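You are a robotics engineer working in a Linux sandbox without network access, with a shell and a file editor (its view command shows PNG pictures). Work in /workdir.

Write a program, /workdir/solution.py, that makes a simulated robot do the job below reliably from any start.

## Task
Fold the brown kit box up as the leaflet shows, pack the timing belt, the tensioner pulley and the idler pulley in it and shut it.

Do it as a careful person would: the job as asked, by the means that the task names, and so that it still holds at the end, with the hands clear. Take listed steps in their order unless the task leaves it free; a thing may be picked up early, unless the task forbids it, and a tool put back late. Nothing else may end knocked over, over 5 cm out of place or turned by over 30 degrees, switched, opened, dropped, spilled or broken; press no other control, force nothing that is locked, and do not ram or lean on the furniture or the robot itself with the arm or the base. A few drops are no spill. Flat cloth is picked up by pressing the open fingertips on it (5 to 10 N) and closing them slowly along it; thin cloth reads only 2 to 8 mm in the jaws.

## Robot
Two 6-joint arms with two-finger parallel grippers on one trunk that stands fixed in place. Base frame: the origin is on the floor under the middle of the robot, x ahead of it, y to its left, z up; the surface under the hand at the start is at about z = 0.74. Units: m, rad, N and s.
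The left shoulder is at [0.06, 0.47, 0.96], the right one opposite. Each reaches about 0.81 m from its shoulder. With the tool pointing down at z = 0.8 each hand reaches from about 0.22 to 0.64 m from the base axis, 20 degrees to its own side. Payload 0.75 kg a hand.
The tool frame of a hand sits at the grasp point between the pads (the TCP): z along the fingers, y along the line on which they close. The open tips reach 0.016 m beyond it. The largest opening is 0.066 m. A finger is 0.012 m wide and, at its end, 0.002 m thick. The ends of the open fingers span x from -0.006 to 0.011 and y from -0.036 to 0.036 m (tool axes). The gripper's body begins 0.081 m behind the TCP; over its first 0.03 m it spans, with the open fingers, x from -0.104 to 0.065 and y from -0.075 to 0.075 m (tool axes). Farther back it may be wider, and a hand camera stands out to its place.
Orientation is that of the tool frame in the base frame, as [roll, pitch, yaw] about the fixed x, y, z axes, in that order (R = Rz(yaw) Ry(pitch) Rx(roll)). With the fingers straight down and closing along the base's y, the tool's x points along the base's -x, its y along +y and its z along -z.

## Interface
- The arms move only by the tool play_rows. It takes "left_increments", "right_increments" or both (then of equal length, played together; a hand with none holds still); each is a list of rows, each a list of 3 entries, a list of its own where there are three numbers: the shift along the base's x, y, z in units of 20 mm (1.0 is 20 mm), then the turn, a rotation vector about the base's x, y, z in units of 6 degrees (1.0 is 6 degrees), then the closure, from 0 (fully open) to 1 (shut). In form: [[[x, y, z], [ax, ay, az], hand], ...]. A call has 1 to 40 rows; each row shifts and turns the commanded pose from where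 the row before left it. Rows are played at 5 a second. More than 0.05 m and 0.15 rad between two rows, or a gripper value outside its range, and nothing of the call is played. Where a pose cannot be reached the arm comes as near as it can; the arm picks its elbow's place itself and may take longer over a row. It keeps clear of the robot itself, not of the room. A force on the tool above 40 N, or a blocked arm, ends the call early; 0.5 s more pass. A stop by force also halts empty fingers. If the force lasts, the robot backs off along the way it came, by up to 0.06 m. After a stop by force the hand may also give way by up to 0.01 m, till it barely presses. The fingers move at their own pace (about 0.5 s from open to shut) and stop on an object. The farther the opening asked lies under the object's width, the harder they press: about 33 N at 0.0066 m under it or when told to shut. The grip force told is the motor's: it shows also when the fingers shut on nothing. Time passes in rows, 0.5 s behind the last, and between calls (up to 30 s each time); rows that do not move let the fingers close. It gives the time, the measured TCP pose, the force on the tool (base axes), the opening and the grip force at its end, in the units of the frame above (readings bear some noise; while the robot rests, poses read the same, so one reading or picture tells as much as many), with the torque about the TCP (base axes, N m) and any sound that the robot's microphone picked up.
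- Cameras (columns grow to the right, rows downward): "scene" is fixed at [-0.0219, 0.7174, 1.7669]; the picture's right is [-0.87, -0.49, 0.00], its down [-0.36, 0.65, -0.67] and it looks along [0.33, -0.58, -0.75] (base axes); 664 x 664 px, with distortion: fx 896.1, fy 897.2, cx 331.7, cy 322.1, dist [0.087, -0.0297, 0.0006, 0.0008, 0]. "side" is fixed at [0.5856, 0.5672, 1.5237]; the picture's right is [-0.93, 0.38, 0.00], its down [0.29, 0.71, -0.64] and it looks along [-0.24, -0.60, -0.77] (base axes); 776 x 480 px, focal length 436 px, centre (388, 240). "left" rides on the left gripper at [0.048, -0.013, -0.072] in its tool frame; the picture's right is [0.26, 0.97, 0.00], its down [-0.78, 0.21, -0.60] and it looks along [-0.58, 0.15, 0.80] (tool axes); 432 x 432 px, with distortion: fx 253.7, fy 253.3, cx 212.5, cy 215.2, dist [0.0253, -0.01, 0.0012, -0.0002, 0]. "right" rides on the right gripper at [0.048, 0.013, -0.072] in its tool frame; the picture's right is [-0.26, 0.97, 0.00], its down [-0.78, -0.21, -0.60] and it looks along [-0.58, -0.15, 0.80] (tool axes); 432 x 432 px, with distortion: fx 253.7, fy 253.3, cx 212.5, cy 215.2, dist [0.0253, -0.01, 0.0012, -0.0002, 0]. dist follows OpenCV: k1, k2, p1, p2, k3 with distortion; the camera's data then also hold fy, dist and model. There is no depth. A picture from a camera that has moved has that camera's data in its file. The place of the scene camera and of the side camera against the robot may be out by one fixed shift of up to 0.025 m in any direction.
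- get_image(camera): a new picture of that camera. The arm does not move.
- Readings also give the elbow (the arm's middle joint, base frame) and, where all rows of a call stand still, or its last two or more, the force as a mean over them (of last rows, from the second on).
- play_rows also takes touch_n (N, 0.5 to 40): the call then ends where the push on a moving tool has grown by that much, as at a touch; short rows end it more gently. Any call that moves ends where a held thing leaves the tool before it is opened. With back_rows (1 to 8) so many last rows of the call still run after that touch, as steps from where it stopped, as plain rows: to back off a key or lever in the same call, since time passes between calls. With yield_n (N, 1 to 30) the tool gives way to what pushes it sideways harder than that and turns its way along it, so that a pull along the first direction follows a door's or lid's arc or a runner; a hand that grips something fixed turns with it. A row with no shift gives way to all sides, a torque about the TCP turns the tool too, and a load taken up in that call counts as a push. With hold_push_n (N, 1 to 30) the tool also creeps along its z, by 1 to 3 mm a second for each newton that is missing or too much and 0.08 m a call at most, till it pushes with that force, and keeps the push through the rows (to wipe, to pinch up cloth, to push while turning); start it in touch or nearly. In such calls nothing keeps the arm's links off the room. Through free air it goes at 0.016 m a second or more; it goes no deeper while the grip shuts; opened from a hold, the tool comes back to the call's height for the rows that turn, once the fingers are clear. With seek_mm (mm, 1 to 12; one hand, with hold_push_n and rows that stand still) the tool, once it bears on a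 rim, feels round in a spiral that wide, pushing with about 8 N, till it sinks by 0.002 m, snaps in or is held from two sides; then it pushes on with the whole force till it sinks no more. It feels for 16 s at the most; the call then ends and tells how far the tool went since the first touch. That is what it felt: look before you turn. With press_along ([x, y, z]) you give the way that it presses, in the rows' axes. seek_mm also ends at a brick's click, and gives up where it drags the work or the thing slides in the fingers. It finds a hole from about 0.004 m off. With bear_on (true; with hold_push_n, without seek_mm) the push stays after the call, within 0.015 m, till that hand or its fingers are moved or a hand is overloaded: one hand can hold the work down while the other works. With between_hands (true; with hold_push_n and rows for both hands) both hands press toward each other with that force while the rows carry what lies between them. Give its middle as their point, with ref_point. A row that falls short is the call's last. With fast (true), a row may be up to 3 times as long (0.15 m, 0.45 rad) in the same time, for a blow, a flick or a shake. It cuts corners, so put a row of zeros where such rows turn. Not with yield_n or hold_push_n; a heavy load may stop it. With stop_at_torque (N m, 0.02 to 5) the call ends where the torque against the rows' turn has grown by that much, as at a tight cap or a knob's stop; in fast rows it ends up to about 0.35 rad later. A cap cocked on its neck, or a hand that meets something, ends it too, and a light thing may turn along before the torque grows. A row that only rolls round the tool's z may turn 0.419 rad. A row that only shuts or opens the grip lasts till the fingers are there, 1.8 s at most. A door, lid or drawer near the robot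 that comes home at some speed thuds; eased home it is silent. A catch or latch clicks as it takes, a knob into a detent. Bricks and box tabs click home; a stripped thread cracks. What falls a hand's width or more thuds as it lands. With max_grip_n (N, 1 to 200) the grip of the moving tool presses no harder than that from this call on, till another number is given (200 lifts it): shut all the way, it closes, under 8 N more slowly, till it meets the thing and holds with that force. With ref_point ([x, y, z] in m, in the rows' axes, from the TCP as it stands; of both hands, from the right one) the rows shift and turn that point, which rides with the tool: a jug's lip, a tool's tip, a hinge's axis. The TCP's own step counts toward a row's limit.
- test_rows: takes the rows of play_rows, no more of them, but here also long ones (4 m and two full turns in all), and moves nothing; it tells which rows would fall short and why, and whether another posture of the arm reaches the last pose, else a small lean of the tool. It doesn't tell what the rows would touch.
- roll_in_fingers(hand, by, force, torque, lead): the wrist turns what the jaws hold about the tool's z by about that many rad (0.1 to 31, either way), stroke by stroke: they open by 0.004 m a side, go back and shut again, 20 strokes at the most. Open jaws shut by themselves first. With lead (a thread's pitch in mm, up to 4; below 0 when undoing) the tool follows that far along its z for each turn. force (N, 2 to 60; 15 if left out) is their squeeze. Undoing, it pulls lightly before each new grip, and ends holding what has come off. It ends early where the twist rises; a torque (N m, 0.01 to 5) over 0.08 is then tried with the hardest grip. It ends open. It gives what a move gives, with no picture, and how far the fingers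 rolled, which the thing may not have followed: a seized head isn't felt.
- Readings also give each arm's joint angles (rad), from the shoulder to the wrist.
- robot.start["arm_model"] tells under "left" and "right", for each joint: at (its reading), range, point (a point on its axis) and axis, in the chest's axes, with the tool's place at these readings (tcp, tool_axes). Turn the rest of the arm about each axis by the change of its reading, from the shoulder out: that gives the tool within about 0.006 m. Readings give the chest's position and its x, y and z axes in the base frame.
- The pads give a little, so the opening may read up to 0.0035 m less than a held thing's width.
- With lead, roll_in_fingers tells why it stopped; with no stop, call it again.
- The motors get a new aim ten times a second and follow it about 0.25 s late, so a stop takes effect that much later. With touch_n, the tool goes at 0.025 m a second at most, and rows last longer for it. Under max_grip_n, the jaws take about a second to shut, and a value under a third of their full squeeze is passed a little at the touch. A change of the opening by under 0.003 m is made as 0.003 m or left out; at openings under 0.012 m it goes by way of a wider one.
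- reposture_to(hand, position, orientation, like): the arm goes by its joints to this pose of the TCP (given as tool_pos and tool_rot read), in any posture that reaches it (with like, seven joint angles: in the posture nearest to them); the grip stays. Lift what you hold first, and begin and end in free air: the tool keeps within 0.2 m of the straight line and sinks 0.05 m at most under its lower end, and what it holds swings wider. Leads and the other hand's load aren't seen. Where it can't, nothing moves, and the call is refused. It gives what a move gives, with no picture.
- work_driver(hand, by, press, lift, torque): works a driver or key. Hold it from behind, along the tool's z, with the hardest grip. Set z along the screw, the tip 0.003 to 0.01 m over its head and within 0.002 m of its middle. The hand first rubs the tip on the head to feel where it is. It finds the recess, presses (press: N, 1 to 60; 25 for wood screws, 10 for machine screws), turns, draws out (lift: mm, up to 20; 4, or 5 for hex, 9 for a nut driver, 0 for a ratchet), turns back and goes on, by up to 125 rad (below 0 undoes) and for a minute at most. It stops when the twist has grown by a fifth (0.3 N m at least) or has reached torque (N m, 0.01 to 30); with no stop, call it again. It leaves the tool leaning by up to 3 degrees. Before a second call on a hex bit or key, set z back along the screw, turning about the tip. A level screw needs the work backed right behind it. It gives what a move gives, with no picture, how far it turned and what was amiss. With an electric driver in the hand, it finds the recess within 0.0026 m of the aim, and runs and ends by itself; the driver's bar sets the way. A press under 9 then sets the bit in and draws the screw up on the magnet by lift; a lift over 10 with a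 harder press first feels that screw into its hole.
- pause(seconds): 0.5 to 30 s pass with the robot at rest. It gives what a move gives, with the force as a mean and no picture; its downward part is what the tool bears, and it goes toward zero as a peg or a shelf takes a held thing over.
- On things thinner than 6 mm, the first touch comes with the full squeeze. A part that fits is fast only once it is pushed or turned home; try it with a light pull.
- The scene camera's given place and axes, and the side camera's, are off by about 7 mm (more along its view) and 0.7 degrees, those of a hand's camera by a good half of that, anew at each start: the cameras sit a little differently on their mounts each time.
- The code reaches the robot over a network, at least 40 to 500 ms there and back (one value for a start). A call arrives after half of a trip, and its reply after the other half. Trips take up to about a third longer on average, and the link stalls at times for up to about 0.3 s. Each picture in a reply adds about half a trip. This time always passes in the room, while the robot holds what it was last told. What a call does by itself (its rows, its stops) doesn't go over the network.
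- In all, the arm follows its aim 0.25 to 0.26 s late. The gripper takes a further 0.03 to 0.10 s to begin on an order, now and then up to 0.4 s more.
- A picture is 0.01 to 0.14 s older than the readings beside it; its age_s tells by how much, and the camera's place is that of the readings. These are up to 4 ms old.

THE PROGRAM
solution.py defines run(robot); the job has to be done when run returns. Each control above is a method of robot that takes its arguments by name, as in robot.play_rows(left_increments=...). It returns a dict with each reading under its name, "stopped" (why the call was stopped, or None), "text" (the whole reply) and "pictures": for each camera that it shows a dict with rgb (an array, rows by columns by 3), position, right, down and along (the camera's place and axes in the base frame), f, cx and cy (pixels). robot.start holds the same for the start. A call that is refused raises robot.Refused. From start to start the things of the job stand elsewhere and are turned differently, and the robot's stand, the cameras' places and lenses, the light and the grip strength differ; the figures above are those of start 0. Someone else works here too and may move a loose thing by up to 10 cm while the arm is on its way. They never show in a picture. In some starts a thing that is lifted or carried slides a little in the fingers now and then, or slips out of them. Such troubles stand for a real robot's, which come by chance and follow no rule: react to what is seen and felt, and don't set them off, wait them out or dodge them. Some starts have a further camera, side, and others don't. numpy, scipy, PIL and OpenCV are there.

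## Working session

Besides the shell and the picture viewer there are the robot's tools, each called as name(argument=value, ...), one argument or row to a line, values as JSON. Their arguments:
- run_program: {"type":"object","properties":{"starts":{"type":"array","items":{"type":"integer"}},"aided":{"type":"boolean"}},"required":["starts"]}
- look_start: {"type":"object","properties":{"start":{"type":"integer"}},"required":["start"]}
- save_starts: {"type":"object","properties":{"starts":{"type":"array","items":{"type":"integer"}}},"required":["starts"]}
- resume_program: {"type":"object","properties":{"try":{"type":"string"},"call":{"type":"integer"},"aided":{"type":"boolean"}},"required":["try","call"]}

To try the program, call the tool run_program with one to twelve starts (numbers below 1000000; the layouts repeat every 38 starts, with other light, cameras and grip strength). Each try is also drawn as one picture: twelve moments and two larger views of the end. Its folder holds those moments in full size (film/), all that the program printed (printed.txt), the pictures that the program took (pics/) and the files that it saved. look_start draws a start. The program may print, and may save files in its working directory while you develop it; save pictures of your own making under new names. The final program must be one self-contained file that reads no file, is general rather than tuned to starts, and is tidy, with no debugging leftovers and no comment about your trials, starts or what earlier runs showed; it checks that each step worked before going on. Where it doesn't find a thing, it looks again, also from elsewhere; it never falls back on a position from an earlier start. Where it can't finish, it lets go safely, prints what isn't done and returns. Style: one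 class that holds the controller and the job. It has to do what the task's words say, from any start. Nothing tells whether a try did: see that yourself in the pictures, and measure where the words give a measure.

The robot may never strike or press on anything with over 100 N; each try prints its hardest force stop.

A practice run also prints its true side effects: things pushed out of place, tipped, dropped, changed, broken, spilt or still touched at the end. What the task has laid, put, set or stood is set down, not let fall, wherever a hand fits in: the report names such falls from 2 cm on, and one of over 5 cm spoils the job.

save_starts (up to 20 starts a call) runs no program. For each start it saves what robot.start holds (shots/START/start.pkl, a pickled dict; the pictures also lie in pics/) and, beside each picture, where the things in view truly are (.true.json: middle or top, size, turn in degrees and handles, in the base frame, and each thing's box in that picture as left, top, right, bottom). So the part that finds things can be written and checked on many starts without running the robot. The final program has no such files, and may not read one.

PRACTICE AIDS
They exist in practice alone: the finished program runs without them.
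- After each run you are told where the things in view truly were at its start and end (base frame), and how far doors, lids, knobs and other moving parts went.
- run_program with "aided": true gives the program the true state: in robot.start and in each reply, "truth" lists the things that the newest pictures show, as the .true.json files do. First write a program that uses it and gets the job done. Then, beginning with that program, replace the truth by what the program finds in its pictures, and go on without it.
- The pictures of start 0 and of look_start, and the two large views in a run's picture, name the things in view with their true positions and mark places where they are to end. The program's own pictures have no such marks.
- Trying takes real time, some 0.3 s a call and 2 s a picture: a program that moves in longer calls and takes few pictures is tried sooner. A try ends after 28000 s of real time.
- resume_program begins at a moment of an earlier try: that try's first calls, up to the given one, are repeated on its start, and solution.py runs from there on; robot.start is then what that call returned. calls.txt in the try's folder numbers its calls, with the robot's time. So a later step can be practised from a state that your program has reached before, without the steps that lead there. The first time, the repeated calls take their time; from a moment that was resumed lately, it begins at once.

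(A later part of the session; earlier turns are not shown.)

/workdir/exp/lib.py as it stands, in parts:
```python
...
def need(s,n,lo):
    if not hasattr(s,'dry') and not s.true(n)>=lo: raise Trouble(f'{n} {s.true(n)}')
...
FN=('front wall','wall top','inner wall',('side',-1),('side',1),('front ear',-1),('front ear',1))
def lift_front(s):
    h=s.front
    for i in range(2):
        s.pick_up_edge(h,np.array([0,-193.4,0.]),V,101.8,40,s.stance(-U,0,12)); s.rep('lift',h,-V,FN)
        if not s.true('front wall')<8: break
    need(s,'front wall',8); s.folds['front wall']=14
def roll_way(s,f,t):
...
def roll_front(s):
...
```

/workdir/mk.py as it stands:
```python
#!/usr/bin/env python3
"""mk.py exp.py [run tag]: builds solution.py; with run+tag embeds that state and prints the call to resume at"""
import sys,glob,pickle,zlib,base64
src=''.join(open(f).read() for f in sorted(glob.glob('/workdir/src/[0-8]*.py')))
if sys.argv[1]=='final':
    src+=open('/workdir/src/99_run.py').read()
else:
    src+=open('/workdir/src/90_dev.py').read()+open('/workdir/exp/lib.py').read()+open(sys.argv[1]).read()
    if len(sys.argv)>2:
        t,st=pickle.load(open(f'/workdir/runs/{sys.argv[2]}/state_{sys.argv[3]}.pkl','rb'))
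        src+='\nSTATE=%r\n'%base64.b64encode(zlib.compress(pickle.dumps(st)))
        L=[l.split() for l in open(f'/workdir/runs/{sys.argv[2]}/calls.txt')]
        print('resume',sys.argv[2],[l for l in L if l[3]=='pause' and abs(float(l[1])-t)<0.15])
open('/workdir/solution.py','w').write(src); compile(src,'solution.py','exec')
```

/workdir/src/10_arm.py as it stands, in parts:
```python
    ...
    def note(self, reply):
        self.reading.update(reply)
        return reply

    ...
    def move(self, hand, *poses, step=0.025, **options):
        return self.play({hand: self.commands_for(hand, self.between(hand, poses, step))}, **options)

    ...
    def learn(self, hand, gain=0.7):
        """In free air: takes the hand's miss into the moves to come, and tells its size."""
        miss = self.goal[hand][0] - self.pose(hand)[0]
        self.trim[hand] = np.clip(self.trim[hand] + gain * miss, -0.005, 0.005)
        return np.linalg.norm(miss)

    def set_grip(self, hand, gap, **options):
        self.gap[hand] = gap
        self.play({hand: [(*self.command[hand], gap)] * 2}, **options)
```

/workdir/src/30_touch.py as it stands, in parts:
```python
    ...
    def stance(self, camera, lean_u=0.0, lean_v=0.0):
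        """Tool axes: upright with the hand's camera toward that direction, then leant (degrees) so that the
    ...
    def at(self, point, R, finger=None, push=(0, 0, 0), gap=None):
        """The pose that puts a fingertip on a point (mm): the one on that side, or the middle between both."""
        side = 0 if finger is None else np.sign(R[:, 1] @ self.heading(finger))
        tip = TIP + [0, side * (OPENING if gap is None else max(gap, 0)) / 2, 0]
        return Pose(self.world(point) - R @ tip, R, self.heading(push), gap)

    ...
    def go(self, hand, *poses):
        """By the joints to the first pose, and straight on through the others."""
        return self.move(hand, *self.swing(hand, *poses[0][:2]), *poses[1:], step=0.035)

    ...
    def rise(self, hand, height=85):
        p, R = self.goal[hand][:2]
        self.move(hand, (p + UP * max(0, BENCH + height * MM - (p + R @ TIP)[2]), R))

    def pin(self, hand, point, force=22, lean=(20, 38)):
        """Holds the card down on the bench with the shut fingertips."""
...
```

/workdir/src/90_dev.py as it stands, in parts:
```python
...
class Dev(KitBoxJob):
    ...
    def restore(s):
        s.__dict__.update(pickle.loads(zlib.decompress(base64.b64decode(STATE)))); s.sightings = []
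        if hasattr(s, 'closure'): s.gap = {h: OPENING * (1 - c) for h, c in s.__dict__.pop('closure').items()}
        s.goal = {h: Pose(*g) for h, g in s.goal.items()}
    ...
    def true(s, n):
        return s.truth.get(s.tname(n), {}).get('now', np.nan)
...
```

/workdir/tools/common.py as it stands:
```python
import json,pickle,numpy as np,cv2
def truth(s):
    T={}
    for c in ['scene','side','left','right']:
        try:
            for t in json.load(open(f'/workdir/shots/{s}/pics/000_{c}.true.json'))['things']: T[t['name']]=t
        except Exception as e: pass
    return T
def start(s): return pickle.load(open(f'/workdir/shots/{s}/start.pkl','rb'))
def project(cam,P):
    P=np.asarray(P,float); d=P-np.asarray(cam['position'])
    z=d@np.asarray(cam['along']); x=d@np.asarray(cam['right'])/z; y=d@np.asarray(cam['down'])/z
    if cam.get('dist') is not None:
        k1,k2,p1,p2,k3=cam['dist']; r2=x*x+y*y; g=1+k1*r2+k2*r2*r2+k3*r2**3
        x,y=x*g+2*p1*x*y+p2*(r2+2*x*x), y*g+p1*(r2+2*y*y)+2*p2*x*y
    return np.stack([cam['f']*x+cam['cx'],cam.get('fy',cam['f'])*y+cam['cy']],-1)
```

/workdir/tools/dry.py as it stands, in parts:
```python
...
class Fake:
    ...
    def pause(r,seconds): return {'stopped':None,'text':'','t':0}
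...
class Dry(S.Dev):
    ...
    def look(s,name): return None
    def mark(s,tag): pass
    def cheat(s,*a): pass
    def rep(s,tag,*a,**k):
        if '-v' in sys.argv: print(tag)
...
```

```bash
cd /workdir; cat src/20_cam.py src/30_touch.py
```

```text
    # ------------------------------------------------------------------- cameras

    def look(self, name):
        """A new picture; a hand's camera comes with the arm's joints and its place on the tool."""
        picture = dict(self.robot.get_image(camera=name)["pictures"][name], name=name)
        picture["axes"] = np.column_stack([picture["right"], picture["down"], picture["along"]])
        if name in HANDS:
            p, R = self.read_pose(name)
            picture.update(joints=self.joints(name), position=R.T @ (picture["position"] - p),
                           axes=R.T @ picture["axes"])
        return picture

    def viewpoint(self, picture, errors=None):
        name = picture["name"]
        e = self.errors[name] if errors is None else errors
        position, axes = picture["position"] + e[:3], turn(e[3:6]) @ picture["axes"]
        if name in HANDS:
            p, R = self.corrected(name, picture["joints"], e)
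            return p + R @ position, R @ axes
        return position, axes

    def project(self, picture, points, view=None):
        """Pixels of points in the base frame; those behind the camera land far outside the picture."""
        position, axes = view or self.viewpoint(picture)
        d = (points - position) @ axes
        depth = np.maximum(d[..., 2], 1e-3)
        x, y = np.clip(d[..., 0] / depth, -1.6, 1.6), np.clip(d[..., 1] / depth, -1.6, 1.6)
        if picture.get("dist") is not None:
            k1, k2, p1, p2, k3 = picture["dist"]
            r2 = np.minimum(x * x + y * y, 1.5)
            g = 1 + r2 * (k1 + r2 * (k2 + r2 * k3))
            x, y = (x * g + 2 * p1 * x * y + p2 * (r2 + 2 * x * x), y * g + p1 * (r2 + 2 * y * y) + 2 * p2 * x * y)
        return np.stack([picture["f"] * x + picture["cx"], picture.get("fy", picture["f"]) * y + picture["cy"]], -1)

    @staticmethod
    def sample(image, pixels, outside=np.nan):
        pixels = pixels.astype(np.float32)
        return cv2.remap(image, pixels[..., 0], pixels[..., 1], cv2.INTER_LINEAR,
                         borderMode=cv2.BORDER_CONSTANT, borderValue=(outside,) * 4)

    @staticmethod
    def colours(picture):
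        """Per pixel: the brightness, and how brown it is, each blurred a little."""
        if "colours" not in picture:
            rgb = cv2.GaussianBlur(picture["rgb"].astype(np.float32), (0, 0), 0.7)
            picture["colours"] = rgb.max(2), rgb[..., 0] - 1.25 * rgb[..., 2], rgb
        return picture["colours"]

    def box_axes(self, yaw):
        """u points away from the robot whichever way round the blank lies, so the frame may be left-handed."""
        return rot_z(yaw) * [self.sense, 1, 1]

    def world(self, points, box=None):
        """Points of the box frame (mm) in the base frame (m)."""
        x, y, yaw = self.box if box is None else box
        return np.asarray(points, float) * MM @ self.box_axes(yaw).T + [x, y, BENCH]

    def local(self, points):
        return (np.asarray(points) - [self.box[0], self.box[1], BENCH]) @ self.box_axes(self.box[2]) / MM

    def heading(self, direction):
        return self.box_axes(self.box[2]) @ np.asarray(direction, float)

    def placements(self, folds=None):
        """For each panel the turn and shift that take its flat points to where they are at these folds."""
        folds = {**self.folds, **(folds or {})}
        placed = {}
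        for name, (parent, crease, out, _) in PANELS.items():
            R, t = placed.get(parent, (np.eye(3), np.zeros(3)))
            fold = turn(np.cross(out, W) * np.radians(folds[name]))
            placed[name] = R @ fold, t + R @ (crease - fold @ crease)
        return placed

    # ------------------------------------------------------------ the flat blank

    def card_evidence(self, picture):
        """Per pixel: +1 on card, -1 on the bench and the like, 0 where it is too dark to tell."""
        bright, _, rgb = self.colours(picture)
        r, g, b = (rgb + 2).transpose(2, 0, 1)
        warmth = np.log(r / b)
        lit = np.clip((bright - 45) / 25, 0, 1)
        greenness = np.log(g / b) / np.maximum(warmth, 0.05)
        card = np.clip((warmth - 0.42) / 0.08, -1, 1)
        return (np.where((card > 0) & ((greenness < 0.35) | (greenness > 0.8)), -1, card) * lit).astype(np.float32)

    def find_blank(self, pictures, near=None):
        """The pose (x, y, yaw) at which the blank's outline best covers the card in these pictures."""
        cell, half = 0.004, 100
        centre, span = ((0.45, 0.0), (0.3, 0.45)) if near is None else (near[:2], (0.12, 0.12))
        xs, ys = (c + cell * np.arange(-int(s / cell) - half, int(s / cell) + half + 1) for c, s in zip(centre, span))
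        plane = np.stack([*np.meshgrid(xs, ys), np.full((len(ys), len(xs)), BENCH + CARD * MM)], -1)
        evidence = sum(self.sample(self.card_evidence(p), self.project(p, plane), 0) for p in pictures)
        outline = np.array([(u, v, 0) for u, v in OUTLINE] + [(-u, v, 0) for u, v in OUTLINE[::-1]])

        def match(yaw):
            shape = np.zeros((2 * half + 1,) * 2, np.uint8)
            corners = self.world(outline, (0, 0, yaw))[:, :2] / cell + half
            cv2.fillPoly(shape, [np.round(corners * 16).astype(np.int32)], 1, shift=4)
            template = 2.0 * shape - cv2.dilate(shape, np.ones((11, 11), np.uint8))
            score = cv2.matchTemplate(evidence, template.astype(np.float32), cv2.TM_CCORR)
            row, column = np.unravel_index(score.argmax(), score.shape)
            return score[row, column] / shape.sum() / len(pictures), xs[column + half], ys[row + half], yaw

        coarse = np.arange(-180, 180, 4) if near is None else np.degrees(near[2]) + np.arange(-12, 13, 3)
        best = max(match(yaw) for yaw in np.radians(coarse))
        best = max(match(best[3] + d) for d in np.radians([-2, -1, 0, 1, 2]))
        return np.array(best[1:]), best[0]

    @staticmethod
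    def rim_points():
        """Points along the flat blank's rim, and the outward direction at each."""
        points, outward = [], []
        for a, b in np.array(RIM, float):
            along = unit(b - a)
            for t in np.linspace(0, 1, max(2, int(np.linalg.norm(b - a) / 6))):
                for s in (1, -1):
                    u, v = a + (b - a) * t
                    points.append((s * u, v, CARD))
                    outward.append((s * along[1], -along[0], 0))
        return np.array(points), np.array(outward)

    def trace_rim(self, picture, points, outward, box, radius):
        """Where the card ends near these rim points: (points, their pixels, the rim's normal there)."""
        bright, brown, _ = self.colours(picture)
        view = self.viewpoint(picture)
        facing = (self.world(outward, (0, 0, box[2])) - BENCH * UP) * (view[0] - self.world(points, box))
        points = points - np.outer(facing.sum(1) > 0, UP * CARD / 2)
        pixel, beyond, along = (self.project(picture, self.world(points + d, box), view)
                                for d in (0, outward, np.cross(UP, outward)))
        normal = (along - pixel)[:, ::-1] * [1, -1]
        normal /= np.linalg.norm(normal, axis=1, keepdims=True) + 1e-9
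        normal *= np.sign(((beyond - pixel) * normal).sum(1))[:, None]
        offsets = np.arange(-radius - 4, radius + 4.01, 0.5)
        line = pixel[:, None] + normal[:, None] * offsets[:, None]
        profile, light = self.sample(brown, line), self.sample(bright, line)
        drop = np.nan_to_num(profile[:, 6:-10] - profile[:, 10:-6])
        i, k = np.arange(len(points)), drop[:, 1:-1].argmax(1) + 1
        curve = np.minimum(drop[i, k - 1] - 2 * drop[i, k] + drop[i, k + 1], -1e-6)
        offset = offsets[k + 8] + 0.25 * (drop[i, k - 1] - drop[i, k + 1]) / curve
        seen = (drop[i, k] > 12) & (light[i, k + 16] > 0.33 * light[i, k]) & (profile[i, k + 16] < 0.4 * profile[i, k])
        return points[seen], (pixel + normal * offset[:, None])[seen], normal[seen]

    def rim_misses(self, picture, trace, box, errors):
        points, pixels, normal = trace
        return ((self.project(picture, self.world(points, box), self.viewpoint(picture, errors)) - pixels) * normal).sum(1)

    # --------------------------------------------------------------- calibration

    @staticmethod
    def error_sizes(name):
        """How far a camera's mount, and for a hand also its joints and its shoulder, may be out."""
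        if name in HANDS:
            return np.r_[[0.006] * 3, [0.01] * 3, [0.012] * 3, [0.03] * 3, [0.002] * 3]
        return np.r_[[0.02] * 3, [0.015] * 3]

    def sight_blank(self, name):
        """Takes a picture of the flat blank and traces its rim; says whether enough of it was seen."""
        picture = self.look(name)
        box, _ = self.find_blank([picture], self.box)
        known, sizes = self.errors[name], self.error_sizes(name)[:6] * (4 if name in HANDS else 1)
        rim = self.rim_points()
        x = np.r_[box, np.zeros(6)]
        for radius in (14, 9, 5, 3):
            self.errors[name] = np.r_[known[:6] + x[3:], known[6:]]
            trace = self.trace_rim(picture, *rim, x[:3], radius)
            self.errors[name] = known
            if len(trace[0]) < 25:
                return False
            fit = least_squares(lambda x: np.r_[self.rim_misses(picture, trace, x[:3], np.r_[known[:6] + x[3:], known[6:]]),
                                                x[3:] / sizes], x, loss="cauchy", f_scale=radius / 5, x_scale=0.01)
            x = fit.x
        good = np.abs(fit.fun[:-6]) < 1.0
        if good.sum() < 25 or good.mean() < 0.7:
            return False
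        self.sightings.append((picture, [part[good] for part in trace]))
        return True

    def calibrate(self):
        """Fits the blank's pose and the errors of all cameras and joints to all sightings together."""
        names = list(self.errors)
        cuts = np.cumsum([3] + [len(self.errors[n]) for n in names])
        sizes = np.concatenate([self.error_sizes(n) for n in names])

        def misses(x):
            errors = dict(zip(names, np.split(x, cuts)[1:]))
            return np.concatenate([self.rim_misses(p, trace, x[:3], errors[p["name"]]) * np.sqrt(25 / len(trace[0]))
                                   for p, trace in self.sightings] + [0.5 * x[3:] / sizes])

        x = np.concatenate([self.box] + [self.errors[n] for n in names])
        fit = least_squares(misses, x, loss="soft_l1", x_scale=0.01)
        self.box = fit.x[:3]
        self.errors = dict(zip(names, np.split(fit.x, cuts)[1:]))
        return np.sqrt(np.mean(fit.fun[:-len(sizes)] ** 2))

    def survey(self):
        """Finds the blank, then looks at it from both hands to learn where they truly are."""
        self.box, score = self.find_blank([self.look(name) for name in self.fixed])
        for name in self.fixed:
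            self.sight_blank(name)
        for hand, m in (("right", -1), ("left", 1)):
            middle = self.world((0, 60, 0))
            for place, lean, roll in (((-0.04, 0.16, 0.17), (0.0, -0.1), 0.0), ((-0.02, 0.12, 0.11), (0.0, -0.5), 1.3),
                                      ((-0.09, 0.14, 0.13), (-0.3, -0.3), 0.6), ((0.00, 0.13, 0.10), (0.4, -0.1), -0.9),
                                      ((-0.03, 0.10, 0.13), (0.1, -0.3), -1.8), ((-0.05, 0.12, 0.11), (0.2, -0.1), -3.1)):
                R = tool_axes((lean[0], m * lean[1], -1), (-np.sin(m * roll), np.cos(roll), 0))
                p = np.array([np.clip(middle[0], 0.38, 0.44), np.clip(middle[1], -0.04, 0.04), BENCH]) + np.multiply(place, (1, m, 1))
                self.move(hand, *self.swing(hand, p, R), (p, R), step=0.04)
                self.sight_blank(hand)
            self.move(hand, *self.swing(hand, *self.rest_pose(hand)), step=0.04)
        print("calibrated", self.calibrate(), len(self.sightings))
        for hand in HANDS:
            self.goal[hand] = Pose(*self.corrected(hand, self.aim[hand]))

    # ------------------------------------------------------- hands in the box frame

    def stance(self, camera, lean_u=0.0, lean_v=0.0):
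        """Tool axes: upright with the hand's camera toward that direction, then leant (degrees) so that the
        fingers point that far toward +u and +v."""
        fingers = unit([np.tan(np.radians(lean_u)), np.tan(np.radians(lean_v)), -1])
        axis = np.cross(-W, fingers)
        x = turn(axis / np.sinc(np.arccos(-fingers[2]) / np.pi)) @ unit(camera)
        z, x = self.heading(fingers), self.heading(x)
        return np.column_stack([x, np.cross(z, x), z])

    def at(self, point, R, finger=None, push=(0, 0, 0), gap=None):
        """The pose that puts a fingertip on a point (mm): the one on that side, or the middle between both."""
        side = 0 if finger is None else np.sign(R[:, 1] @ self.heading(finger))
        tip = TIP + [0, side * (OPENING if gap is None else max(gap, 0)) / 2, 0]
        return Pose(self.world(point) - R @ tip, R, self.heading(push), gap)

    def fingertip(self, hand, finger=None):
        p, R = self.pose(hand)
        side = 0 if finger is None else np.sign(R[:, 1] @ self.heading(finger))
        return self.local(p + R @ (TIP + [0, side * self.reading[hand + "_finger_gap"] / 2, 0]))

    def go(self, hand, *poses):
        """By the joints to the first pose, and straight on through the others."""
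        return self.move(hand, *self.swing(hand, *poses[0][:2]), *poses[1:], step=0.035)

    def on(self, panel, point, folds=None):
        """Where a point of a panel, given as on the flat blank, is."""
        R, t = self.placements(folds)[panel]
        return R @ np.asarray(point, float) + t

    def reaching(self, hand, point, least=0.0):
        """Tool axes leant away from the shoulder, by at least so many degrees, and enough to reach the point."""
        way = (self.world(point) - SHOULDER[hand]) * [1, 1, 0]
        lean = max(np.radians(least), np.arcsin(np.clip((np.linalg.norm(way) - 0.555) / (HAND + TIP[2]), 0, 0.75)))
        way = unit(way) @ self.box_axes(self.box[2])
        return self.stance(-way, *np.degrees(np.arctan(np.tan(lean) * way[:2])))

    def rise(self, hand, height=85):
        p, R = self.goal[hand][:2]
        self.move(hand, (p + UP * max(0, BENCH + height * MM - (p + R @ TIP)[2]), R))

    def pin(self, hand, point, force=22, lean=(20, 38)):
        """Holds the card down on the bench with the shut fingertips."""
        lean = (lean[0], lean[1] if hand == self.front else -lean[1])
        R, spot = self.stance((-1, -0.3 * np.sign(lean[1]), 0), *lean), np.array([*point, 0.0])
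        self.gap[hand] = 0
        self.go(hand, self.at(spot + 90 * W, R), self.at(spot + 14 * W, R))
        self.learn(hand)
        self.move(hand, self.at(spot + 6 * W, R), self.at(spot + 5 * W, R, push=-8 * W), self.at(spot + 5 * W, R, push=-force * W))

    def park(self, hand):
        self.rise(hand)
        self.go(hand, self.rest_pose(hand))
```

```bash
cd /workdir; cat src/40_fold.py src/90_dev.py exp/lib.py exp/e19.py exp/e20.py
```

```text
    # -------------------------------------------------------------------- folding

    def swung(self, panel, angle):
        """The way out along a panel from its crease, and its inner face's normal, at a fold angle."""
        R = self.placements({panel: angle})[panel][0]
        return R @ PANELS[panel][2], R[:, 2]

    def pick_up_edge(self, hand, edge, inward, radius, angle, R):
        """Presses a fingertip against a flat edge and raises that by friction, on an arc about its crease."""
        out = -inward
        self.gap[hand] = OPENING
        self.go(hand, self.at(edge + 8 * out + 85 * W, R, out), self.at(edge + 8 * out + 10 * W, R, out))
        self.learn(hand)
        self.move(hand, self.at(edge + 5 * out + 3 * W, R, out), self.at(edge + 5 * out, R, out, -5 * W))
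        start = edge + W * self.fingertip(hand, out)[2]
        self.move(hand, *[self.at(start, R, out, push * inward - 4 * W) for push in (4, 7, 10)])
        touch = self.fingertip(hand, out)
        print('   touch', touch - edge, start[2])
        rays = [out * np.cos(a) + W * np.sin(a) for a in np.radians(np.arange(0, angle + 1, 5))]
        arc = [touch + radius * (ray - out) for ray in rays]
        self.move(hand, *[self.at(p, R, out, -9 * ray) for p, ray in zip(arc, rays)],
                  self.at(arc[-1], R, out, -3 * rays[-1]), self.at(arc[-1] + 8 * rays[-1], R, out))

    def sweep_way(self, panel, edge, R, angles, force):
        """Poses in which the outer fingertip bears on a panel near a point of its edge, at these fold angles."""
        out = PANELS[panel][2]
        along = np.cross(W, out)
        down = R[:, 2] @ self.box_axes(self.box[2])
        down = unit(down - along * (down @ along))
        pad = np.cross(along, down) * -np.sign(np.cross(along, down) @ out)
        way = []
        for angle in angles:
            ray, normal = self.swung(panel, angle)
            corner = self.on(panel, edge, {panel: angle})
            if down @ normal < 0:
                way.append(self.at(corner + down * np.clip((3 - corner[2]) / down[2], 0, 12), R, out, force * pad))
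            else:
                way.append(self.at(corner - 9 * ray, R, out, force * normal))
        return way


import pickle, base64, zlib
np.set_printoptions(precision=1, suppress=True, linewidth=200)
class Dev(KitBoxJob):
    def __init__(s, robot):
        s.truth = {}; s.npic = 0; s.piclog = []
        super().__init__(robot if 'scene' in robot.start.get('pictures', {}) else type('R', (), {'start': dict(robot.start, pictures={'scene': 0})}))
        s.robot = robot; s.reading = dict(robot.start); s.note(robot.start)
    def note(s, r):
        for t in r.get('truth') or []: s.truth[t['name'].replace('brown kit box ', '')] = t
        ex=[l for l in (r.get('text') or '').split('\n') if l and not l.startswith(('t:','left_','right_','chest ','left joints allow','right joints allow','truth','stops so far'))]
        if ex: print('   >>',' | '.join(ex)[:200])
        return super().note(r)
    def look(s, name):
        g = s.robot.get_image
        class Rb:
            def get_image(_, camera):
                r = g(camera=camera); s.note({'truth': r.get('truth')}); return r
        rb = s.robot; s.robot = Rb()
        try: p = super().look(name)
        finally: s.robot = rb
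        s.piclog.append((dict(p), dict(s.truth), s.state(), {k: v for k, v in s.reading.items() if k not in ('pictures', 'truth', 'text', 'arm_model')}))
        return p
    def state(s):
        import copy
        return copy.deepcopy({k: {h: tuple(g) for h, g in v.items()} if k == 'goal' else v for k, v in s.__dict__.items() if k not in ('robot', 'sightings', 'piclog', 'reading', 'truth')})
    def mark(s, tag):
        s.note(s.robot.pause(seconds=0.5))
        pickle.dump((s.reading['t'], s.state()), open(f'state_{tag}.pkl', 'wb'))
    def restore(s):
        s.__dict__.update(pickle.loads(zlib.decompress(base64.b64decode(STATE)))); s.sightings = []
        if hasattr(s, 'closure'): s.gap = {h: OPENING * (1 - c) for h, c in s.__dict__.pop('closure').items()}
        s.goal = {h: Pose(*g) for h, g in s.goal.items()}
    def dump(s):
        pickle.dump(s.piclog, open('pics.pkl', 'wb'))
    def tname(s, n):
        if isinstance(n, str): return {'flap': 'lid flap'}.get(n, n)
        return ('left ' if n[1] * s.sense < 0 else 'right ') + {'wing': 'lid wing'}.get(n[0], n[0])
    def true(s, n):
        return s.truth.get(s.tname(n), {}).get('now', np.nan)
    def cheat(s, *names):
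        """box pose and folds from the truth, relative to the first call"""
        b = s.truth.get('brown kit box')
        if b:
            t = np.array([*b['centre'][:2], np.radians(b['yaw'])])
            if not hasattr(s, 'off'): s.off = s.box - t
            s.box = t + s.off
        for n in names:
            if np.isfinite(s.true(n)): s.folds[n] = s.true(n)
    def rep(s, tag, h=None, f=None, names=()):
        b = s.truth.get('brown kit box')
        o = f'{tag}:'
        if h: o += f" tip {s.fingertip(h, f)} e{s.local(s.pose(h)[0]) - s.local(s.goal[h][0])} F {np.array(s.reading[h + '_contact_force']) @ s.box_axes(s.box[2])}"
        if b: o += f" box {np.round(s.local(np.array(b['centre']) + [*getattr(s, 'off', [0, 0])[:2], 0]))} {(b['yaw'] - np.degrees(s.box[2]) + 180) % 360 - 180:.0f} t{b['tilt']}"
        o += ' | ' + ' '.join(f"{s.true(n):.1f}" for n in names)
        print(o)
def run(robot):
    s = Dev(robot)
    try: experiment(s)
    except Trouble as e: print('TROUBLE',e); s.look('scene'); s.mark('fail')
    finally: s.dump()
def cs(a): return np.cos(np.radians(a)),np.sin(np.radians(a))
def lift_side(s,k):
    h=s.front; ear=('front ear',k); N=(('side',k),ear); out=-V
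    for i in range(3):
        s.pick_up_edge(h,np.array([k*118,-148.9,0.]),V,60.7,60,s.stance(-U,0 if k<0 else 12,5)); s.rep('lift',h,out,N)
        if not s.true(ear)<15: break
    need(s,ear,15)
    s.folds[ear]=22
    EA=50; r=np.array([0,-cs(EA)[0],cs(EA)[1]]); n=np.array([0,r[2],-r[1]])
    R=turn(s.heading(n)*s.sense*np.radians(-14 if k<0 else 0))@s.stance(-U,0,90-EA)
    T=np.array([k*131,-88.2,1.5])+16*r
    s.move(h,s.at((k*125,-160,45),R,out),s.at((k*131,-156,6),R,out),s.at((k*131,-120,7),R,out),s.at(T-5*n,R,out))
    s.move(h,*[s.at(T-5*n,R,out,gap=g) for g in (0.055,0.044,0.033,0.022,0.013)],*[s.at(T,R,gap=0)]*4)
    p0,R0=s.at(T,R)[:2]; o=s.world((k*96.5,0,1.5))
    def pose(a):
        Q=turn(s.heading(V)*s.sense*np.radians(-k*a)); return o+Q@(p0-o),Q@R0
    s.move(h,*[pose(a) for a in range(5,51,5)]); s.rep('up',h,None,N)
    s.note(s.robot.pause(seconds=4))
    s.move(h,*[pose(a) for a in range(45,24,-5)]); s.folds['side',k]=25
    s.gap[h]=0.02; p,R=pose(25); s.move(h,(p,R),(p,R),(p-0.06*R[:,2],R)); s.rep('out',h,None,N)
    s.folds[ear]=27; s.rise(h)
def need(s,n,lo):
    if not hasattr(s,'dry') and not s.true(n)>=lo: raise Trouble(f'{n} {s.true(n)}')
def sweep_side(s,k,top=148):
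    h=s.front; N=(('side',k),('front ear',k),('back ear',k)); side=N[0]; need(s,side,14)
    s.gap[h]=OPENING; out=k*U; R=s.stance(-V,15,3) if k<0 else s.stance(V,-8,25); E=np.array([k*144.7,-60,0])
    s.go(h,s.at(E+7*out+85*W,R,out),s.at(E+7*out+5*W,R,out)); s.learn(h)
    s.move(h,*s.sweep_way(side,E,R,(20,24),1),*s.sweep_way(side,E,R,(28,32,36),3),*s.sweep_way(side,E,R,range(40,91,5),5)); s.rep(90,h,out,N); need(s,side,70)
    s.folds[side]=88; A=s.on(side,E-9*out)
    tw=[s.at(A+6*cs(phi)[1]*out,turn(R[:,2]*np.radians(-k*s.sense*phi))@R,out+V,-5*out) for phi in np.linspace(0,86 if k<0 else 80,14)]
    s.move(h,*tw); s.rep('twist',h,out+V,N); s.move(h,*tw[::-2],tw[0]); s.rep('untwist',h,out,N)
    s.move(h,*s.sweep_way(side,E,R,range(95,121,5),5)); s.rep(120,h,out,N)
    s.move(h,*s.sweep_way(side,E,R,np.linspace(125,top,6),6)); s.rep(top,h,out,N); need(s,side,125)
    s.note(s.robot.pause(seconds=10))
    way=s.sweep_way(side,E,R,np.linspace(top,75,8),0)
    s.move(h,*way,(way[-1][0]+0.05*UP,R)); s.rep('back',h,out,N); s.folds['side',k]=88
    s.folds['front ear',k]=s.folds['back ear',k]=-20
def sweep_ear(s,h,ear,top=140):
    k=ear[1]; N=(('side',k),ear); e=-1 if h==s.front else 1
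    R=s.reaching(h,(k*110,e*85,45),15); s.gap[h]=0
    def P(a):
        c=s.on(ear,(k*142,e*(88.2+42),-10),{ear:a}); p=s.world(c)-R@(TIP-[0,0,0.018]); return p,R
    a0=s.folds[ear]-30; p,_=P(a0)
    s.go(h,(p+0.055*UP,R),(p,R)); s.learn(h)
    s.move(h,*[P(a) for a in np.linspace(a0,top,20)]); s.rep('ear',h,None,N)
    s.note(s.robot.pause(seconds=6)); p,_=P(65)
    s.move(h,*[P(a) for a in np.linspace(top,65,7)],(p+0.06*UP,R)); s.rep('back',h,None,N); s.folds[ear]=82; need(s,ear,60)
FN=('front wall','wall top','inner wall',('side',-1),('side',1),('front ear',-1),('front ear',1))
def lift_front(s):
    h=s.front
    for i in range(2):
        s.pick_up_edge(h,np.array([0,-193.4,0.]),V,101.8,40,s.stance(-U,0,12)); s.rep('lift',h,-V,FN)
        if not s.true('front wall')<8: break
    need(s,'front wall',8); s.folds['front wall']=14
def roll_way(s,f,t):
    folds={'front wall':f,'wall top':t/2,'inner wall':t/2}
    B=s.on('inner wall',(0,-182,0),folds); n=s.placements(folds)['inner wall'][0][:,2]
    lean=np.interp(f+t,(90,180,225,260),(40,22,10,2)); R=s.stance(-U,0,lean)
    B=B-2*V*np.interp(t,(60,120),(1,0))
    gap=np.clip((B[1]+93.1)/cs(lean)[0],0,66)*MM
    push=n*np.interp(f+t,(30,90,120),(1,2.5,5))
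    if t>90: push=push*W
    return s.at(B,R,V,push,gap)
def roll_front(s):
    h=s.front; s.gap[h]=0; R=s.stance(-U,0,40)
    s.move(h,s.at((0,-200,70),R),s.at((0,-205,7),R),s.at((0,-188,9),R))
    s.move(h,*[roll_way(s,f,0) for f in range(15,86,5)]); s.rep('85',h,V,FN)
    for lo,hi in ((0,30),(30,60),(60,90),(90,120),(120,150),(150,180)):
        s.move(h,*[roll_way(s,90,t) for t in np.linspace(lo,hi,5)]); s.rep(hi,h,V,FN); print('     gap',s.reading[h+'_finger_gap'],s.gap[h],s.reading[h+'_grip_force'])
        if hi in (90,150): s.look(s.back); s.look(h)
    s.set_grip(h,0); s.rep('pinch',h,V,FN); print(s.reading[h+'_finger_gap'])
    s.set_grip(h,0.03); s.rise(h); s.rep('off',h,V,FN)
def experiment(s):
    s.restore(); s.look('scene'); s.cheat()
    s.pin(s.back,(5,50),20); s.mark('pin')
    for k in (NEAR,FAR):
        lift_side(s,k); s.cheat(); sweep_side(s,k); s.cheat(('front ear',k),('back ear',k),('side',k))
    s.mark('sides'); s.rise(s.front); s.rise(s.back); s.pin(s.back,(-10,62),12,(12,40))
    for k in (FAR,NEAR): sweep_ear(s,s.front,('front ear',k)); s.cheat()
    s.park(s.front); s.park(s.back); s.look('scene'); s.pin(s.front,(-10,-62),12,(5,35))
    for k in (FAR,NEAR): sweep_ear(s,s.back,('back ear',k)); s.cheat()
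    s.park(s.back); s.park(s.front); s.look('scene'); s.mark('ears')
def experiment(s):
    s.restore(); s.look('scene'); s.cheat(*FN,('back ear',-1),('back ear',1))
    s.pin(s.back,(15,55),20,(12,30)); lift_front(s); s.mark('lifted'); s.cheat(); roll_front(s); s.look('scene'); s.look(s.back); s.mark('front')
```

```bash
cd /workdir; ls runs | tail -8; ls runs/031_start1 runs/031_start1/pics; cat runs/031_start1/printed.txt; cat tools/dry.py; cat tools/mont.py; cat shots/1/pics/*scene.true.json | python3 -c "
import json,sys
for t in json.load(sys.stdin): print(t)" | cut -c1-420
```

```text
024_start1
025_start1
026_start1
027_start1
028_start1
029_start1
030_start1
031_start1
runs/031_start1:
calls.txt
film
film.png
pics
pics.pkl
printed.txt
solution.py
state_fail.pkl

runs/031_start1/pics:
150_scene.json
150_scene.png
162_scene.json
162_scene.png
   touch [-0.7  0.4 -0.3] 0.07279768924872698
lift: tip [  -0.2 -175.2   69. ] e[ 0.5 -0.3 -1.2] F [ 3.2  3.  -2.5] box [1. 0. 1.] 1 t0 | 0.2 -0.2 0.1 83.6 73.3 83.8 78.0
   touch [ 0.5  0.3 -0.2] -0.3420472830214516
lift: tip [   0.  -173.7   68. ] e[-0.4  1.3 -2.3] F [ 3.6  3.6 -3. ] box [ 1. -1.  1.] 1 t0 | 0.5 -0.2 -0.0 83.6 73.3 83.8 78.0
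TROUBLE front wall 0.5
"""dry run of solution.py: kinematics only, prints clearances per call"""
import sys,os,numpy as np,cv2
sys.path.insert(0,'/workdir'); sys.path.insert(0,'/workdir/tools')
import solution as S
from scipy.spatial import cKDTree
from common import start
def boxpts(x,y,z,d=7):
    g=[np.linspace(a,b,max(2,int((b-a)/d)+1)) for a,b in (x,y,z)]
    P=np.stack(np.meshgrid(*g,indexing='ij'),-1); m=np.zeros(P.shape[:3],bool)
    m[[0,-1]]=m[:,[0,-1]]=m[:,:,[0,-1]]=True; return P[m]
def finger():
    P=[]
    for z in np.r_[np.arange(16,-47,-3.5),np.arange(-47,-80,-7)]:
        t=min(1,(16-z)/63); xa,xb=-2.5-24.5*t,8+19*t; ya=(16-z)*0.087; yb=2+26*t
        n=int(2+t*6)
        P+=[(x,y,z) for x in np.linspace(xa,xb,n) for y in (ya,yb)]+[(x,(ya+yb)/2,z) for x in (xa,xb)]
    return np.array(P)
FIN=finger()
def cyl(r,z0,z1,d=12):
    return np.array([(r*np.cos(a),r*np.sin(a),z) for a in np.arange(0,6.28,0.4) for z in np.arange(z0,z1,d)])
def body(m):
    return np.r_[boxpts((-27,27),(-75,75),(-105,-78)),boxpts((27,68),(-13*m-16,-13*m+16),(-100,-70)),boxpts((-118,-60),(-24,24),(-148,-103)),boxpts((-60,-20),(-15,15),(-140,-110)),cyl(32,-225,-105)]
BODY={'left':body(1),'right':body(-1)}
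def cloud(hand,p,R,gap):
    f=np.r_[FIN+[0,gap/2,0],FIN*[1,-1,1]-[0,gap/2,0]]
    q=S.KitBoxJob.inverse(hand,p,R); Rf=S.rot_z(q[0])@S.rot_y(q[1]+q[2]); wr=p-R[:,2]*S.HAND
    return p+f*1e-3@R.T, np.r_[p+BODY[hand]*1e-3@R.T, wr+cyl(32,-300,10,20)*1e-3@Rf.T], q
def panel_dist(s,P,skip=()):
    L=s.local(P); best=(999,None)
    L=L[L[:,2]<330]
    if not len(L): return best
    for n,(R,t) in s.placements().items():
        if n in skip: continue
        Q=(L-t)@R; c=S.PANELS[n][3]; e=np.roll(c,-1,0)-c; N=np.c_[e[:,1],-e[:,0]]/np.linalg.norm(e,axis=1)[:,None]
        d2=((Q[:,None,:2]-c)*N).sum(2).max(1); dz=np.abs(Q[:,2]-1.5)-1.5
        d=np.where((d2<0)&(dz<0),np.maximum(d2,dz),np.hypot(np.maximum(d2,0),np.maximum(dz,0))).min()
        if d<best[0]: best=(d,n)
    return best
def check(s,poses,gaps):
    C={h:cloud(h,*poses[h][:2],gaps[h]) for h in S.HANDS}; o={}
    A,B=np.r_[C['left'][0],C['left'][1]],np.r_[C['right'][0],C['right'][1]]; dd,ii=cKDTree(A).query(B); j=dd.argmin(); o['hands']=dd[j]*1e3
    o['hands_n']='L%s R%s'%tuple(np.round((P-poses[h][0])@poses[h][1]*1e3).astype(int) for P,h in ((A[ii[j]],'left'),(B[j],'right')))
    for h,(F,B,q) in C.items():
        k=h[0]; A=np.r_[F,B]
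        o[k+'bench']=(B[:,2].min()-0.74)*1e3
        o[k+'plat']=np.maximum(A[:,0]-0.165,A[:,2]-0.83).min()*1e3
        o[k+'leaf']=(0.62+0.55*(A[:,2]-0.74)-A[:,0])[(A[:,2]<1.02)&(np.abs(A[:,1]-0.05)<0.3)].min(initial=1)*1e3
        p,R=poses[h][:2]; o[k+'reach']=(0.598-np.linalg.norm(p-R[:,2]*S.HAND-S.SHOULDER[h]))*1e3
        o[k+'joint'],o[k+'joint_n']=min(zip(np.degrees([3.05-abs(q[3]),3.05-abs(q[5]),q[4]-0.2,2.2-q[4],1.22-q[1],3.1-q[2]]),'q3 q5 q4 q4+ q1 q2'.split()))
        if s.box is not None: o[k+'body'],o[k+'body_n']=panel_dist(s,B); o[k+'fing'],o[k+'fing_n']=panel_dist(s,F)
    return o
LIM=dict(hands=18,bench=15,plat=20,leaf=10,reach=3,joint=5,body=10,fing=2)
class Fake:
    def __init__(r,n): r.start=start(n); r.n=0
    def pause(r,seconds): return {'stopped':None,'text':'','t':0}
    def get_image(r,camera): return {'pictures':r.start['pictures']}
class Dry(S.Dev):
    ways={}
    def commands_for(s,hand,way):
        g=s.gap[hand]; G=[]
        for w in way: g=g if w.gap is None else w.gap; G.append(g)
        s.ways[hand]=(G,list(way)); return super().commands_for(hand,way)
    def play(s,commands,**o):
        worst={}; n=max([len(w[1]) for w in s.ways.values()]+[1]); prev=None
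        for i in range(n):
            poses={h:(s.ways[h][1][min(i,len(s.ways[h][1])-1)] if h in s.ways else s.goal[h]) for h in S.HANDS}
            gaps={h:1000*(s.ways[h][0][min(i,len(s.ways[h][0])-1)] if h in s.ways else s.gap[h]) for h in S.HANDS}
            r=check(s,poses,gaps)
            for k,v in r.items():
                if not k.endswith('_n') and (k not in worst or v<worst[k][0]): worst[k]=(v,i,r.get(k+'_n',''))
            q=np.r_[[S.KitBoxJob.inverse(h,*poses[h][:2]) for h in S.HANDS]]
            if prev is not None and np.abs(q-prev).max()>1: print('   !! joint jump',i,np.abs(q-prev).max(1))
            prev=q
        worst={k:v for k,v in worst.items() if k[1:]!='fing' or 'go' in (sys._getframe(2).f_code.co_name,)}
        bad=[f'{k} {v:.0f}@{i}/{n} {nm}' for k,(v,i,nm) in worst.items() if v<LIM[k if k=='hands' else k[1:]] and (k=='hands' or any(h[0]==k[0] for h in s.ways))]
        f=sys._getframe(1)
        while f.f_code.co_name in('move','go','move_both','set_grip'): f=f.f_back
        s.robot.n+=1; s.robot.rows=getattr(s.robot,'rows',0)+n
        if bad: print(f'  ! {f.f_code.co_name}:{f.f_lineno}',', '.join(bad))
        s.ways.clear()
        for h in S.HANDS:
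            p,R=s.forward(h,s.joints_for(h,*s.goal[h][:2])); s.reading[h+'_tool_pos']=p; s.reading[h+'_tool_rot']=S.Rotation.from_matrix(R).as_euler('xyz'); s.reading[h+'_finger_gap']=max(gaps[h]/1000,0.002)
        return True
    def look(s,name): return None
    def mark(s,tag): pass
    def cheat(s,*a): pass
    def rep(s,tag,*a,**k):
        if '-v' in sys.argv: print(tag)
def pushed(s,hand,pose,gap,panel,angles):
    "first angle of the list from which on the fingers no longer cut the panel"
    F=cloud(hand,*pose[:2],gap)[0]; keep=s.folds[panel]; last=None
    for a in angles:
        s.folds[panel]=a
        if panel_dist(s,F,[n for n in S.PANELS if n!=panel])[0]<0.3: last=a
    s.folds[panel]=keep; return last
if __name__=='__main__':
    s=Dry(Fake(1)); s.dry=True; S.experiment(s); print('calls',s.robot.n,'rows',s.robot.rows)
import sys,cv2,numpy as np
def mont(files,out,cols,w=None):
    ims=[cv2.imread(f) if isinstance(f,str) else f for f in files]
    if w: ims=[cv2.resize(i,(w,int(i.shape[0]*w/i.shape[1])),interpolation=cv2.INTER_AREA if w<i.shape[1] else cv2.INTER_CUBIC) for i in ims]
    H=max(i.shape[0] for i in ims);W=max(i.shape[1] for i in ims)
    rows=(len(ims)+cols-1)//cols
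    M=np.zeros((rows*H,cols*W,3),np.uint8)
    for k,i in enumerate(ims):
        M[k//cols*H:k//cols*H+i.shape[0],k%cols*W:k%cols*W+i.shape[1]]=i
    cv2.imwrite(out,M)
if __name__=='__main__':
    mont(sys.argv[4:],sys.argv[1],int(sys.argv[2]),int(sys.argv[3]) or None)
time_s
things
```

```bash
cd /workdir; python3 -c "
import json,glob
d=json.load(open(glob.glob('shots/1/pics/*scene.true.json')[0]))
for t in d['things']: print(t)" | cut -c1-460; ls v | head -60
```

```text
{'name': 'brown kit box', 'centre': [0.435, -0.091, 0.741], 'size': [0.193, 0.183, 0.003], 'yaw': -3.0, 'tilt': 0, 'foot_top_z': [0.74, 0.743], 'box': [259, 242, 412, 343]}
{'name': 'timing belt', 'centre': [0.381, 0.353, 0.751], 'size': [0.137, 0.043, 0.022], 'yaw': -1.0, 'tilt': 0, 'foot_top_z': [0.74, 0.762], 'box': [238, 531, 363, 597]}
{'name': 'brown kit box inside', 'top': [0.435, -0.089, 0.743], 'size': [0.166, 0.146], 'yaw': -3.0}
{'name': 'tensioner pulley', 'centre': [0.606, -0.284, 0.751], 'size': [0.054, 0.054, 0.022], 'yaw': -124.0, 'tilt': 0, 'foot_top_z': [0.74, 0.762], 'box': [251, 186, 283, 214]}
{'name': 'idler pulley', 'centre': [0.423, -0.333, 0.751], 'size': [0.048, 0.048, 0.022], 'yaw': -152.0, 'tilt': 0, 'foot_top_z': [0.74, 0.762], 'box': [361, 183, 388, 208]}
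{'name': 'brown kit box left front ear', 'centre': [0.308, -0.201, 0.741], 'handles': [[0.316, -0.224, 0.741]], 'moves': 'turns', 'axis': [-1.0, 0.06, 0.0], 'pivot': [0.309, -0.172, 0.741], 'now': -0.0, 'shut_open': [90.0, 0.0], 'box': [413, 240, 444, 268]}
{'name': 'brown kit box wall top', 'centre': [0.427, -0.234, 0.741], 'moves': 'turns', 'axis': [-1.0, 0.06, 0.0], 'pivot': [0.427, -0.23, 0.741], 'now': -0.0, 'shut_open': [90.0, 0.0], 'box': [308, 223, 416, 243]}
{'name': 'brown kit box front wall', 'centre': [0.428, -0.207, 0.741], 'moves': 'turns', 'axis': [-1.0, 0.06, 0.0], 'pivot': [0.43, -0.182, 0.741], 'now': -0.0, 'shut_open': [90.0, 0.0], 'box': [298, 225, 418, 261]}
{'name': 'brown kit box inner wall', 'centre': [0.425, -0.261, 0.741], 'handles': [[0.424, -0.276, 0.741]], 'moves': 'turns', 'axis': [-1.0, 0.06, 0.0], 'pivot': [0.426, -0.237, 0.741], 'now': 0.0, 'shut_open': [90.0, 0.0], 'box': [309, 208, 420, 241]}
{'name': 'brown kit box left side', 'centre': [0.315, -0.084, 0.741], 'moves': 'turns', 'axis': [0.06, 1.0, 0.0], 'pivot': [0.339, -0.085, 0.741], 'now': 0.0, 'shut_open': [90.0, 0.0], 'box': [387, 263, 440, 348]}
{'name': 'brown kit box left back ear', 'centre': [0.322, 0.031, 0.741], 'handles': [[0.333, 0.051, 0.741]], 'moves': 'turns', 'axis': [1.0, -0.06, 0.0], 'pivot': [0.32, 0.004, 0.741], 'now': 0.0, 'shut_open': [90.0, 0.0], 'box': [379, 341, 418, 375]}
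{'name': 'brown kit box right front ear', 'centre': [0.549, -0.216, 0.741], 'handles': [[0.543, -0.238, 0.741]], 'moves': 'turns', 'axis': [-1.0, 0.06, 0.0], 'pivot': [0.551, -0.186, 0.741], 'now': -0.0, 'shut_open': [90.0, 0.0], 'box': [272, 219, 306, 243]}
{'name': 'brown kit box left lid wing', 'centre': [0.339, 0.145, 0.741], 'handles': [[0.326, 0.156, 0.741]], 'moves': 'turns', 'axis': [0.06, 1.0, 0.0], 'pivot': [0.357, 0.14, 0.741], 'now': 0.0, 'shut_open': [90.0, 0.0], 'box': [343, 369, 396, 467]}
{'name': 'brown kit box right side', 'centre': [0.556, -0.098, 0.741], 'moves': 'turns', 'axis': [-0.06, -1.0, 0.0], 'pivot': [0.532, -0.097, 0.741], 'now': 0.0, 'shut_open': [90.0, 0.0], 'box': [231, 239, 297, 316]}
{'name': 'brown kit box back wall', 'centre': [0.442, 0.024, 0.741], 'moves': 'turns', 'axis': [1.0, -0.06, 0.0], 'pivot': [0.441, 0.0, 0.741], 'now': -0.0, 'shut_open': [90.0, 0.0], 'box': [248, 316, 386, 367]}
{'name': 'brown kit box lid', 'centre': [0.449, 0.135, 0.741], 'moves': 'turns', 'axis': [1.0, -0.06, 0.0], 'pivot': [0.444, 0.048, 0.741], 'now': 0.0, 'shut_open': [90.0, 0.0], 'box': [201, 340, 376, 472]}
a.png
b.png
err.pkl
template.png
```

View /workdir/runs/031_start1/pics/150_scene.png

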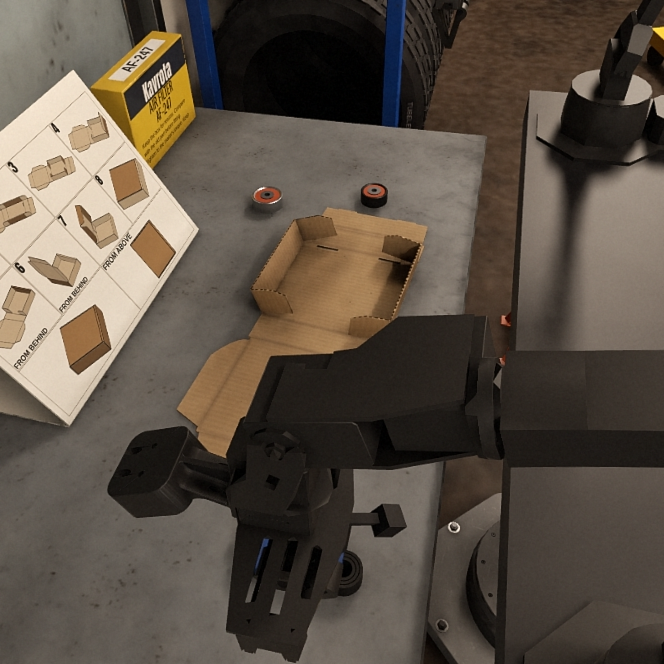

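```bash
cd /workdir; python3 - <<'E'
s=open('exp/lib.py').read()
a=s.index('def lift_front'); b=s.index('def roll_way')
s=s[:a]+'''def lift_front(s):
    f,b=s.front,s.back; u=-78
    Rb=s.stance(V,0,-25); G=np.array([-96.5,10,26.]); s.gap[b]=0.04; s.gap[f]=0
    Rf=s.stance(-U,0,40)
    s.go(b,s.at(G+70*W,Rb),s.at(G+30*W,Rb)); s.learn(b); s.move(b,s.at(G,Rb)); s.set_grip(b,0)
    s.go(f,s.at((u,-215,85),Rf),s.at((u,-215,9),Rf)); s.learn(f)
    s.move(b,s.at(G+28*W,Rb),step=0.008); s.rep('raised',b,None,FN); s.look('scene'); s.look(f)
    s.move(f,s.at((u,-178,6),Rf),step=0.012)
    s.move(b,s.at(G,Rb),s.at(G,Rb,push=-12*W),step=0.008); s.rep('lowered',b,None,FN)
    s.move(f,*[roll_way(s,a,0,u) for a in range(15,51,5)]); s.rep('50',f,V,FN)
    s.note(s.robot.pause(seconds=2))
    s.move(f,*[roll_way(s,a,0,u) for a in range(45,10,-8)],s.at((u,-205,20),Rf),s.at((0,-205,20),Rf)); s.rep('set',f,V,FN)
    s.move(b,s.at(G,Rb)); s.set_grip(b,0.03); s.rise(b)
    need(s,'front wall',8); s.folds['front wall']=20
'''+s[b:]
s=s.replace("def roll_way(s,f,t):","def roll_way(s,f,t,u=0):").replace("(0,-182,0),folds)","(u,-182,0),folds)")
s=s.replace("s.move(h,s.at((0,-200,70),R),s.at((0,-205,7),R),s.at((0,-188,9),R))","s.move(h,s.at((0,-205,15),R))")
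open('exp/lib.py','w').write(s)
E
cat > exp/e21.py <<'E'
def experiment(s):
    s.restore(); s.look('scene'); s.cheat(*FN,('back ear',-1),('back ear',1))
    lift_front(s); s.cheat(); s.pin(s.back,(15,55),20,(12,30)); s.mark('lifted'); s.cheat(); roll_front(s); s.look('scene'); s.look(s.back); s.mark('front')
E
./mk.py exp/e21.py 030_start1 ears; python3 tools/dry.py
```

```text
resume 030_start1 [['115', '323.6', 's', 'pause']]
     gap 0.021452645917720965 0.021452645917720965 0.0
     gap 0.037394186452445306 0.037394186452445306 0.0
     gap 0.04415264052788899 0.04415264052788899 0.0
     gap 0.04016247424898533 0.04016247424898533 0.0
     gap 0.027300103991295156 0.027300103991295156 0.0
     gap 0.009705912579698588 0.009705912579698588 0.0
0.002
calls 25 rows 156
```

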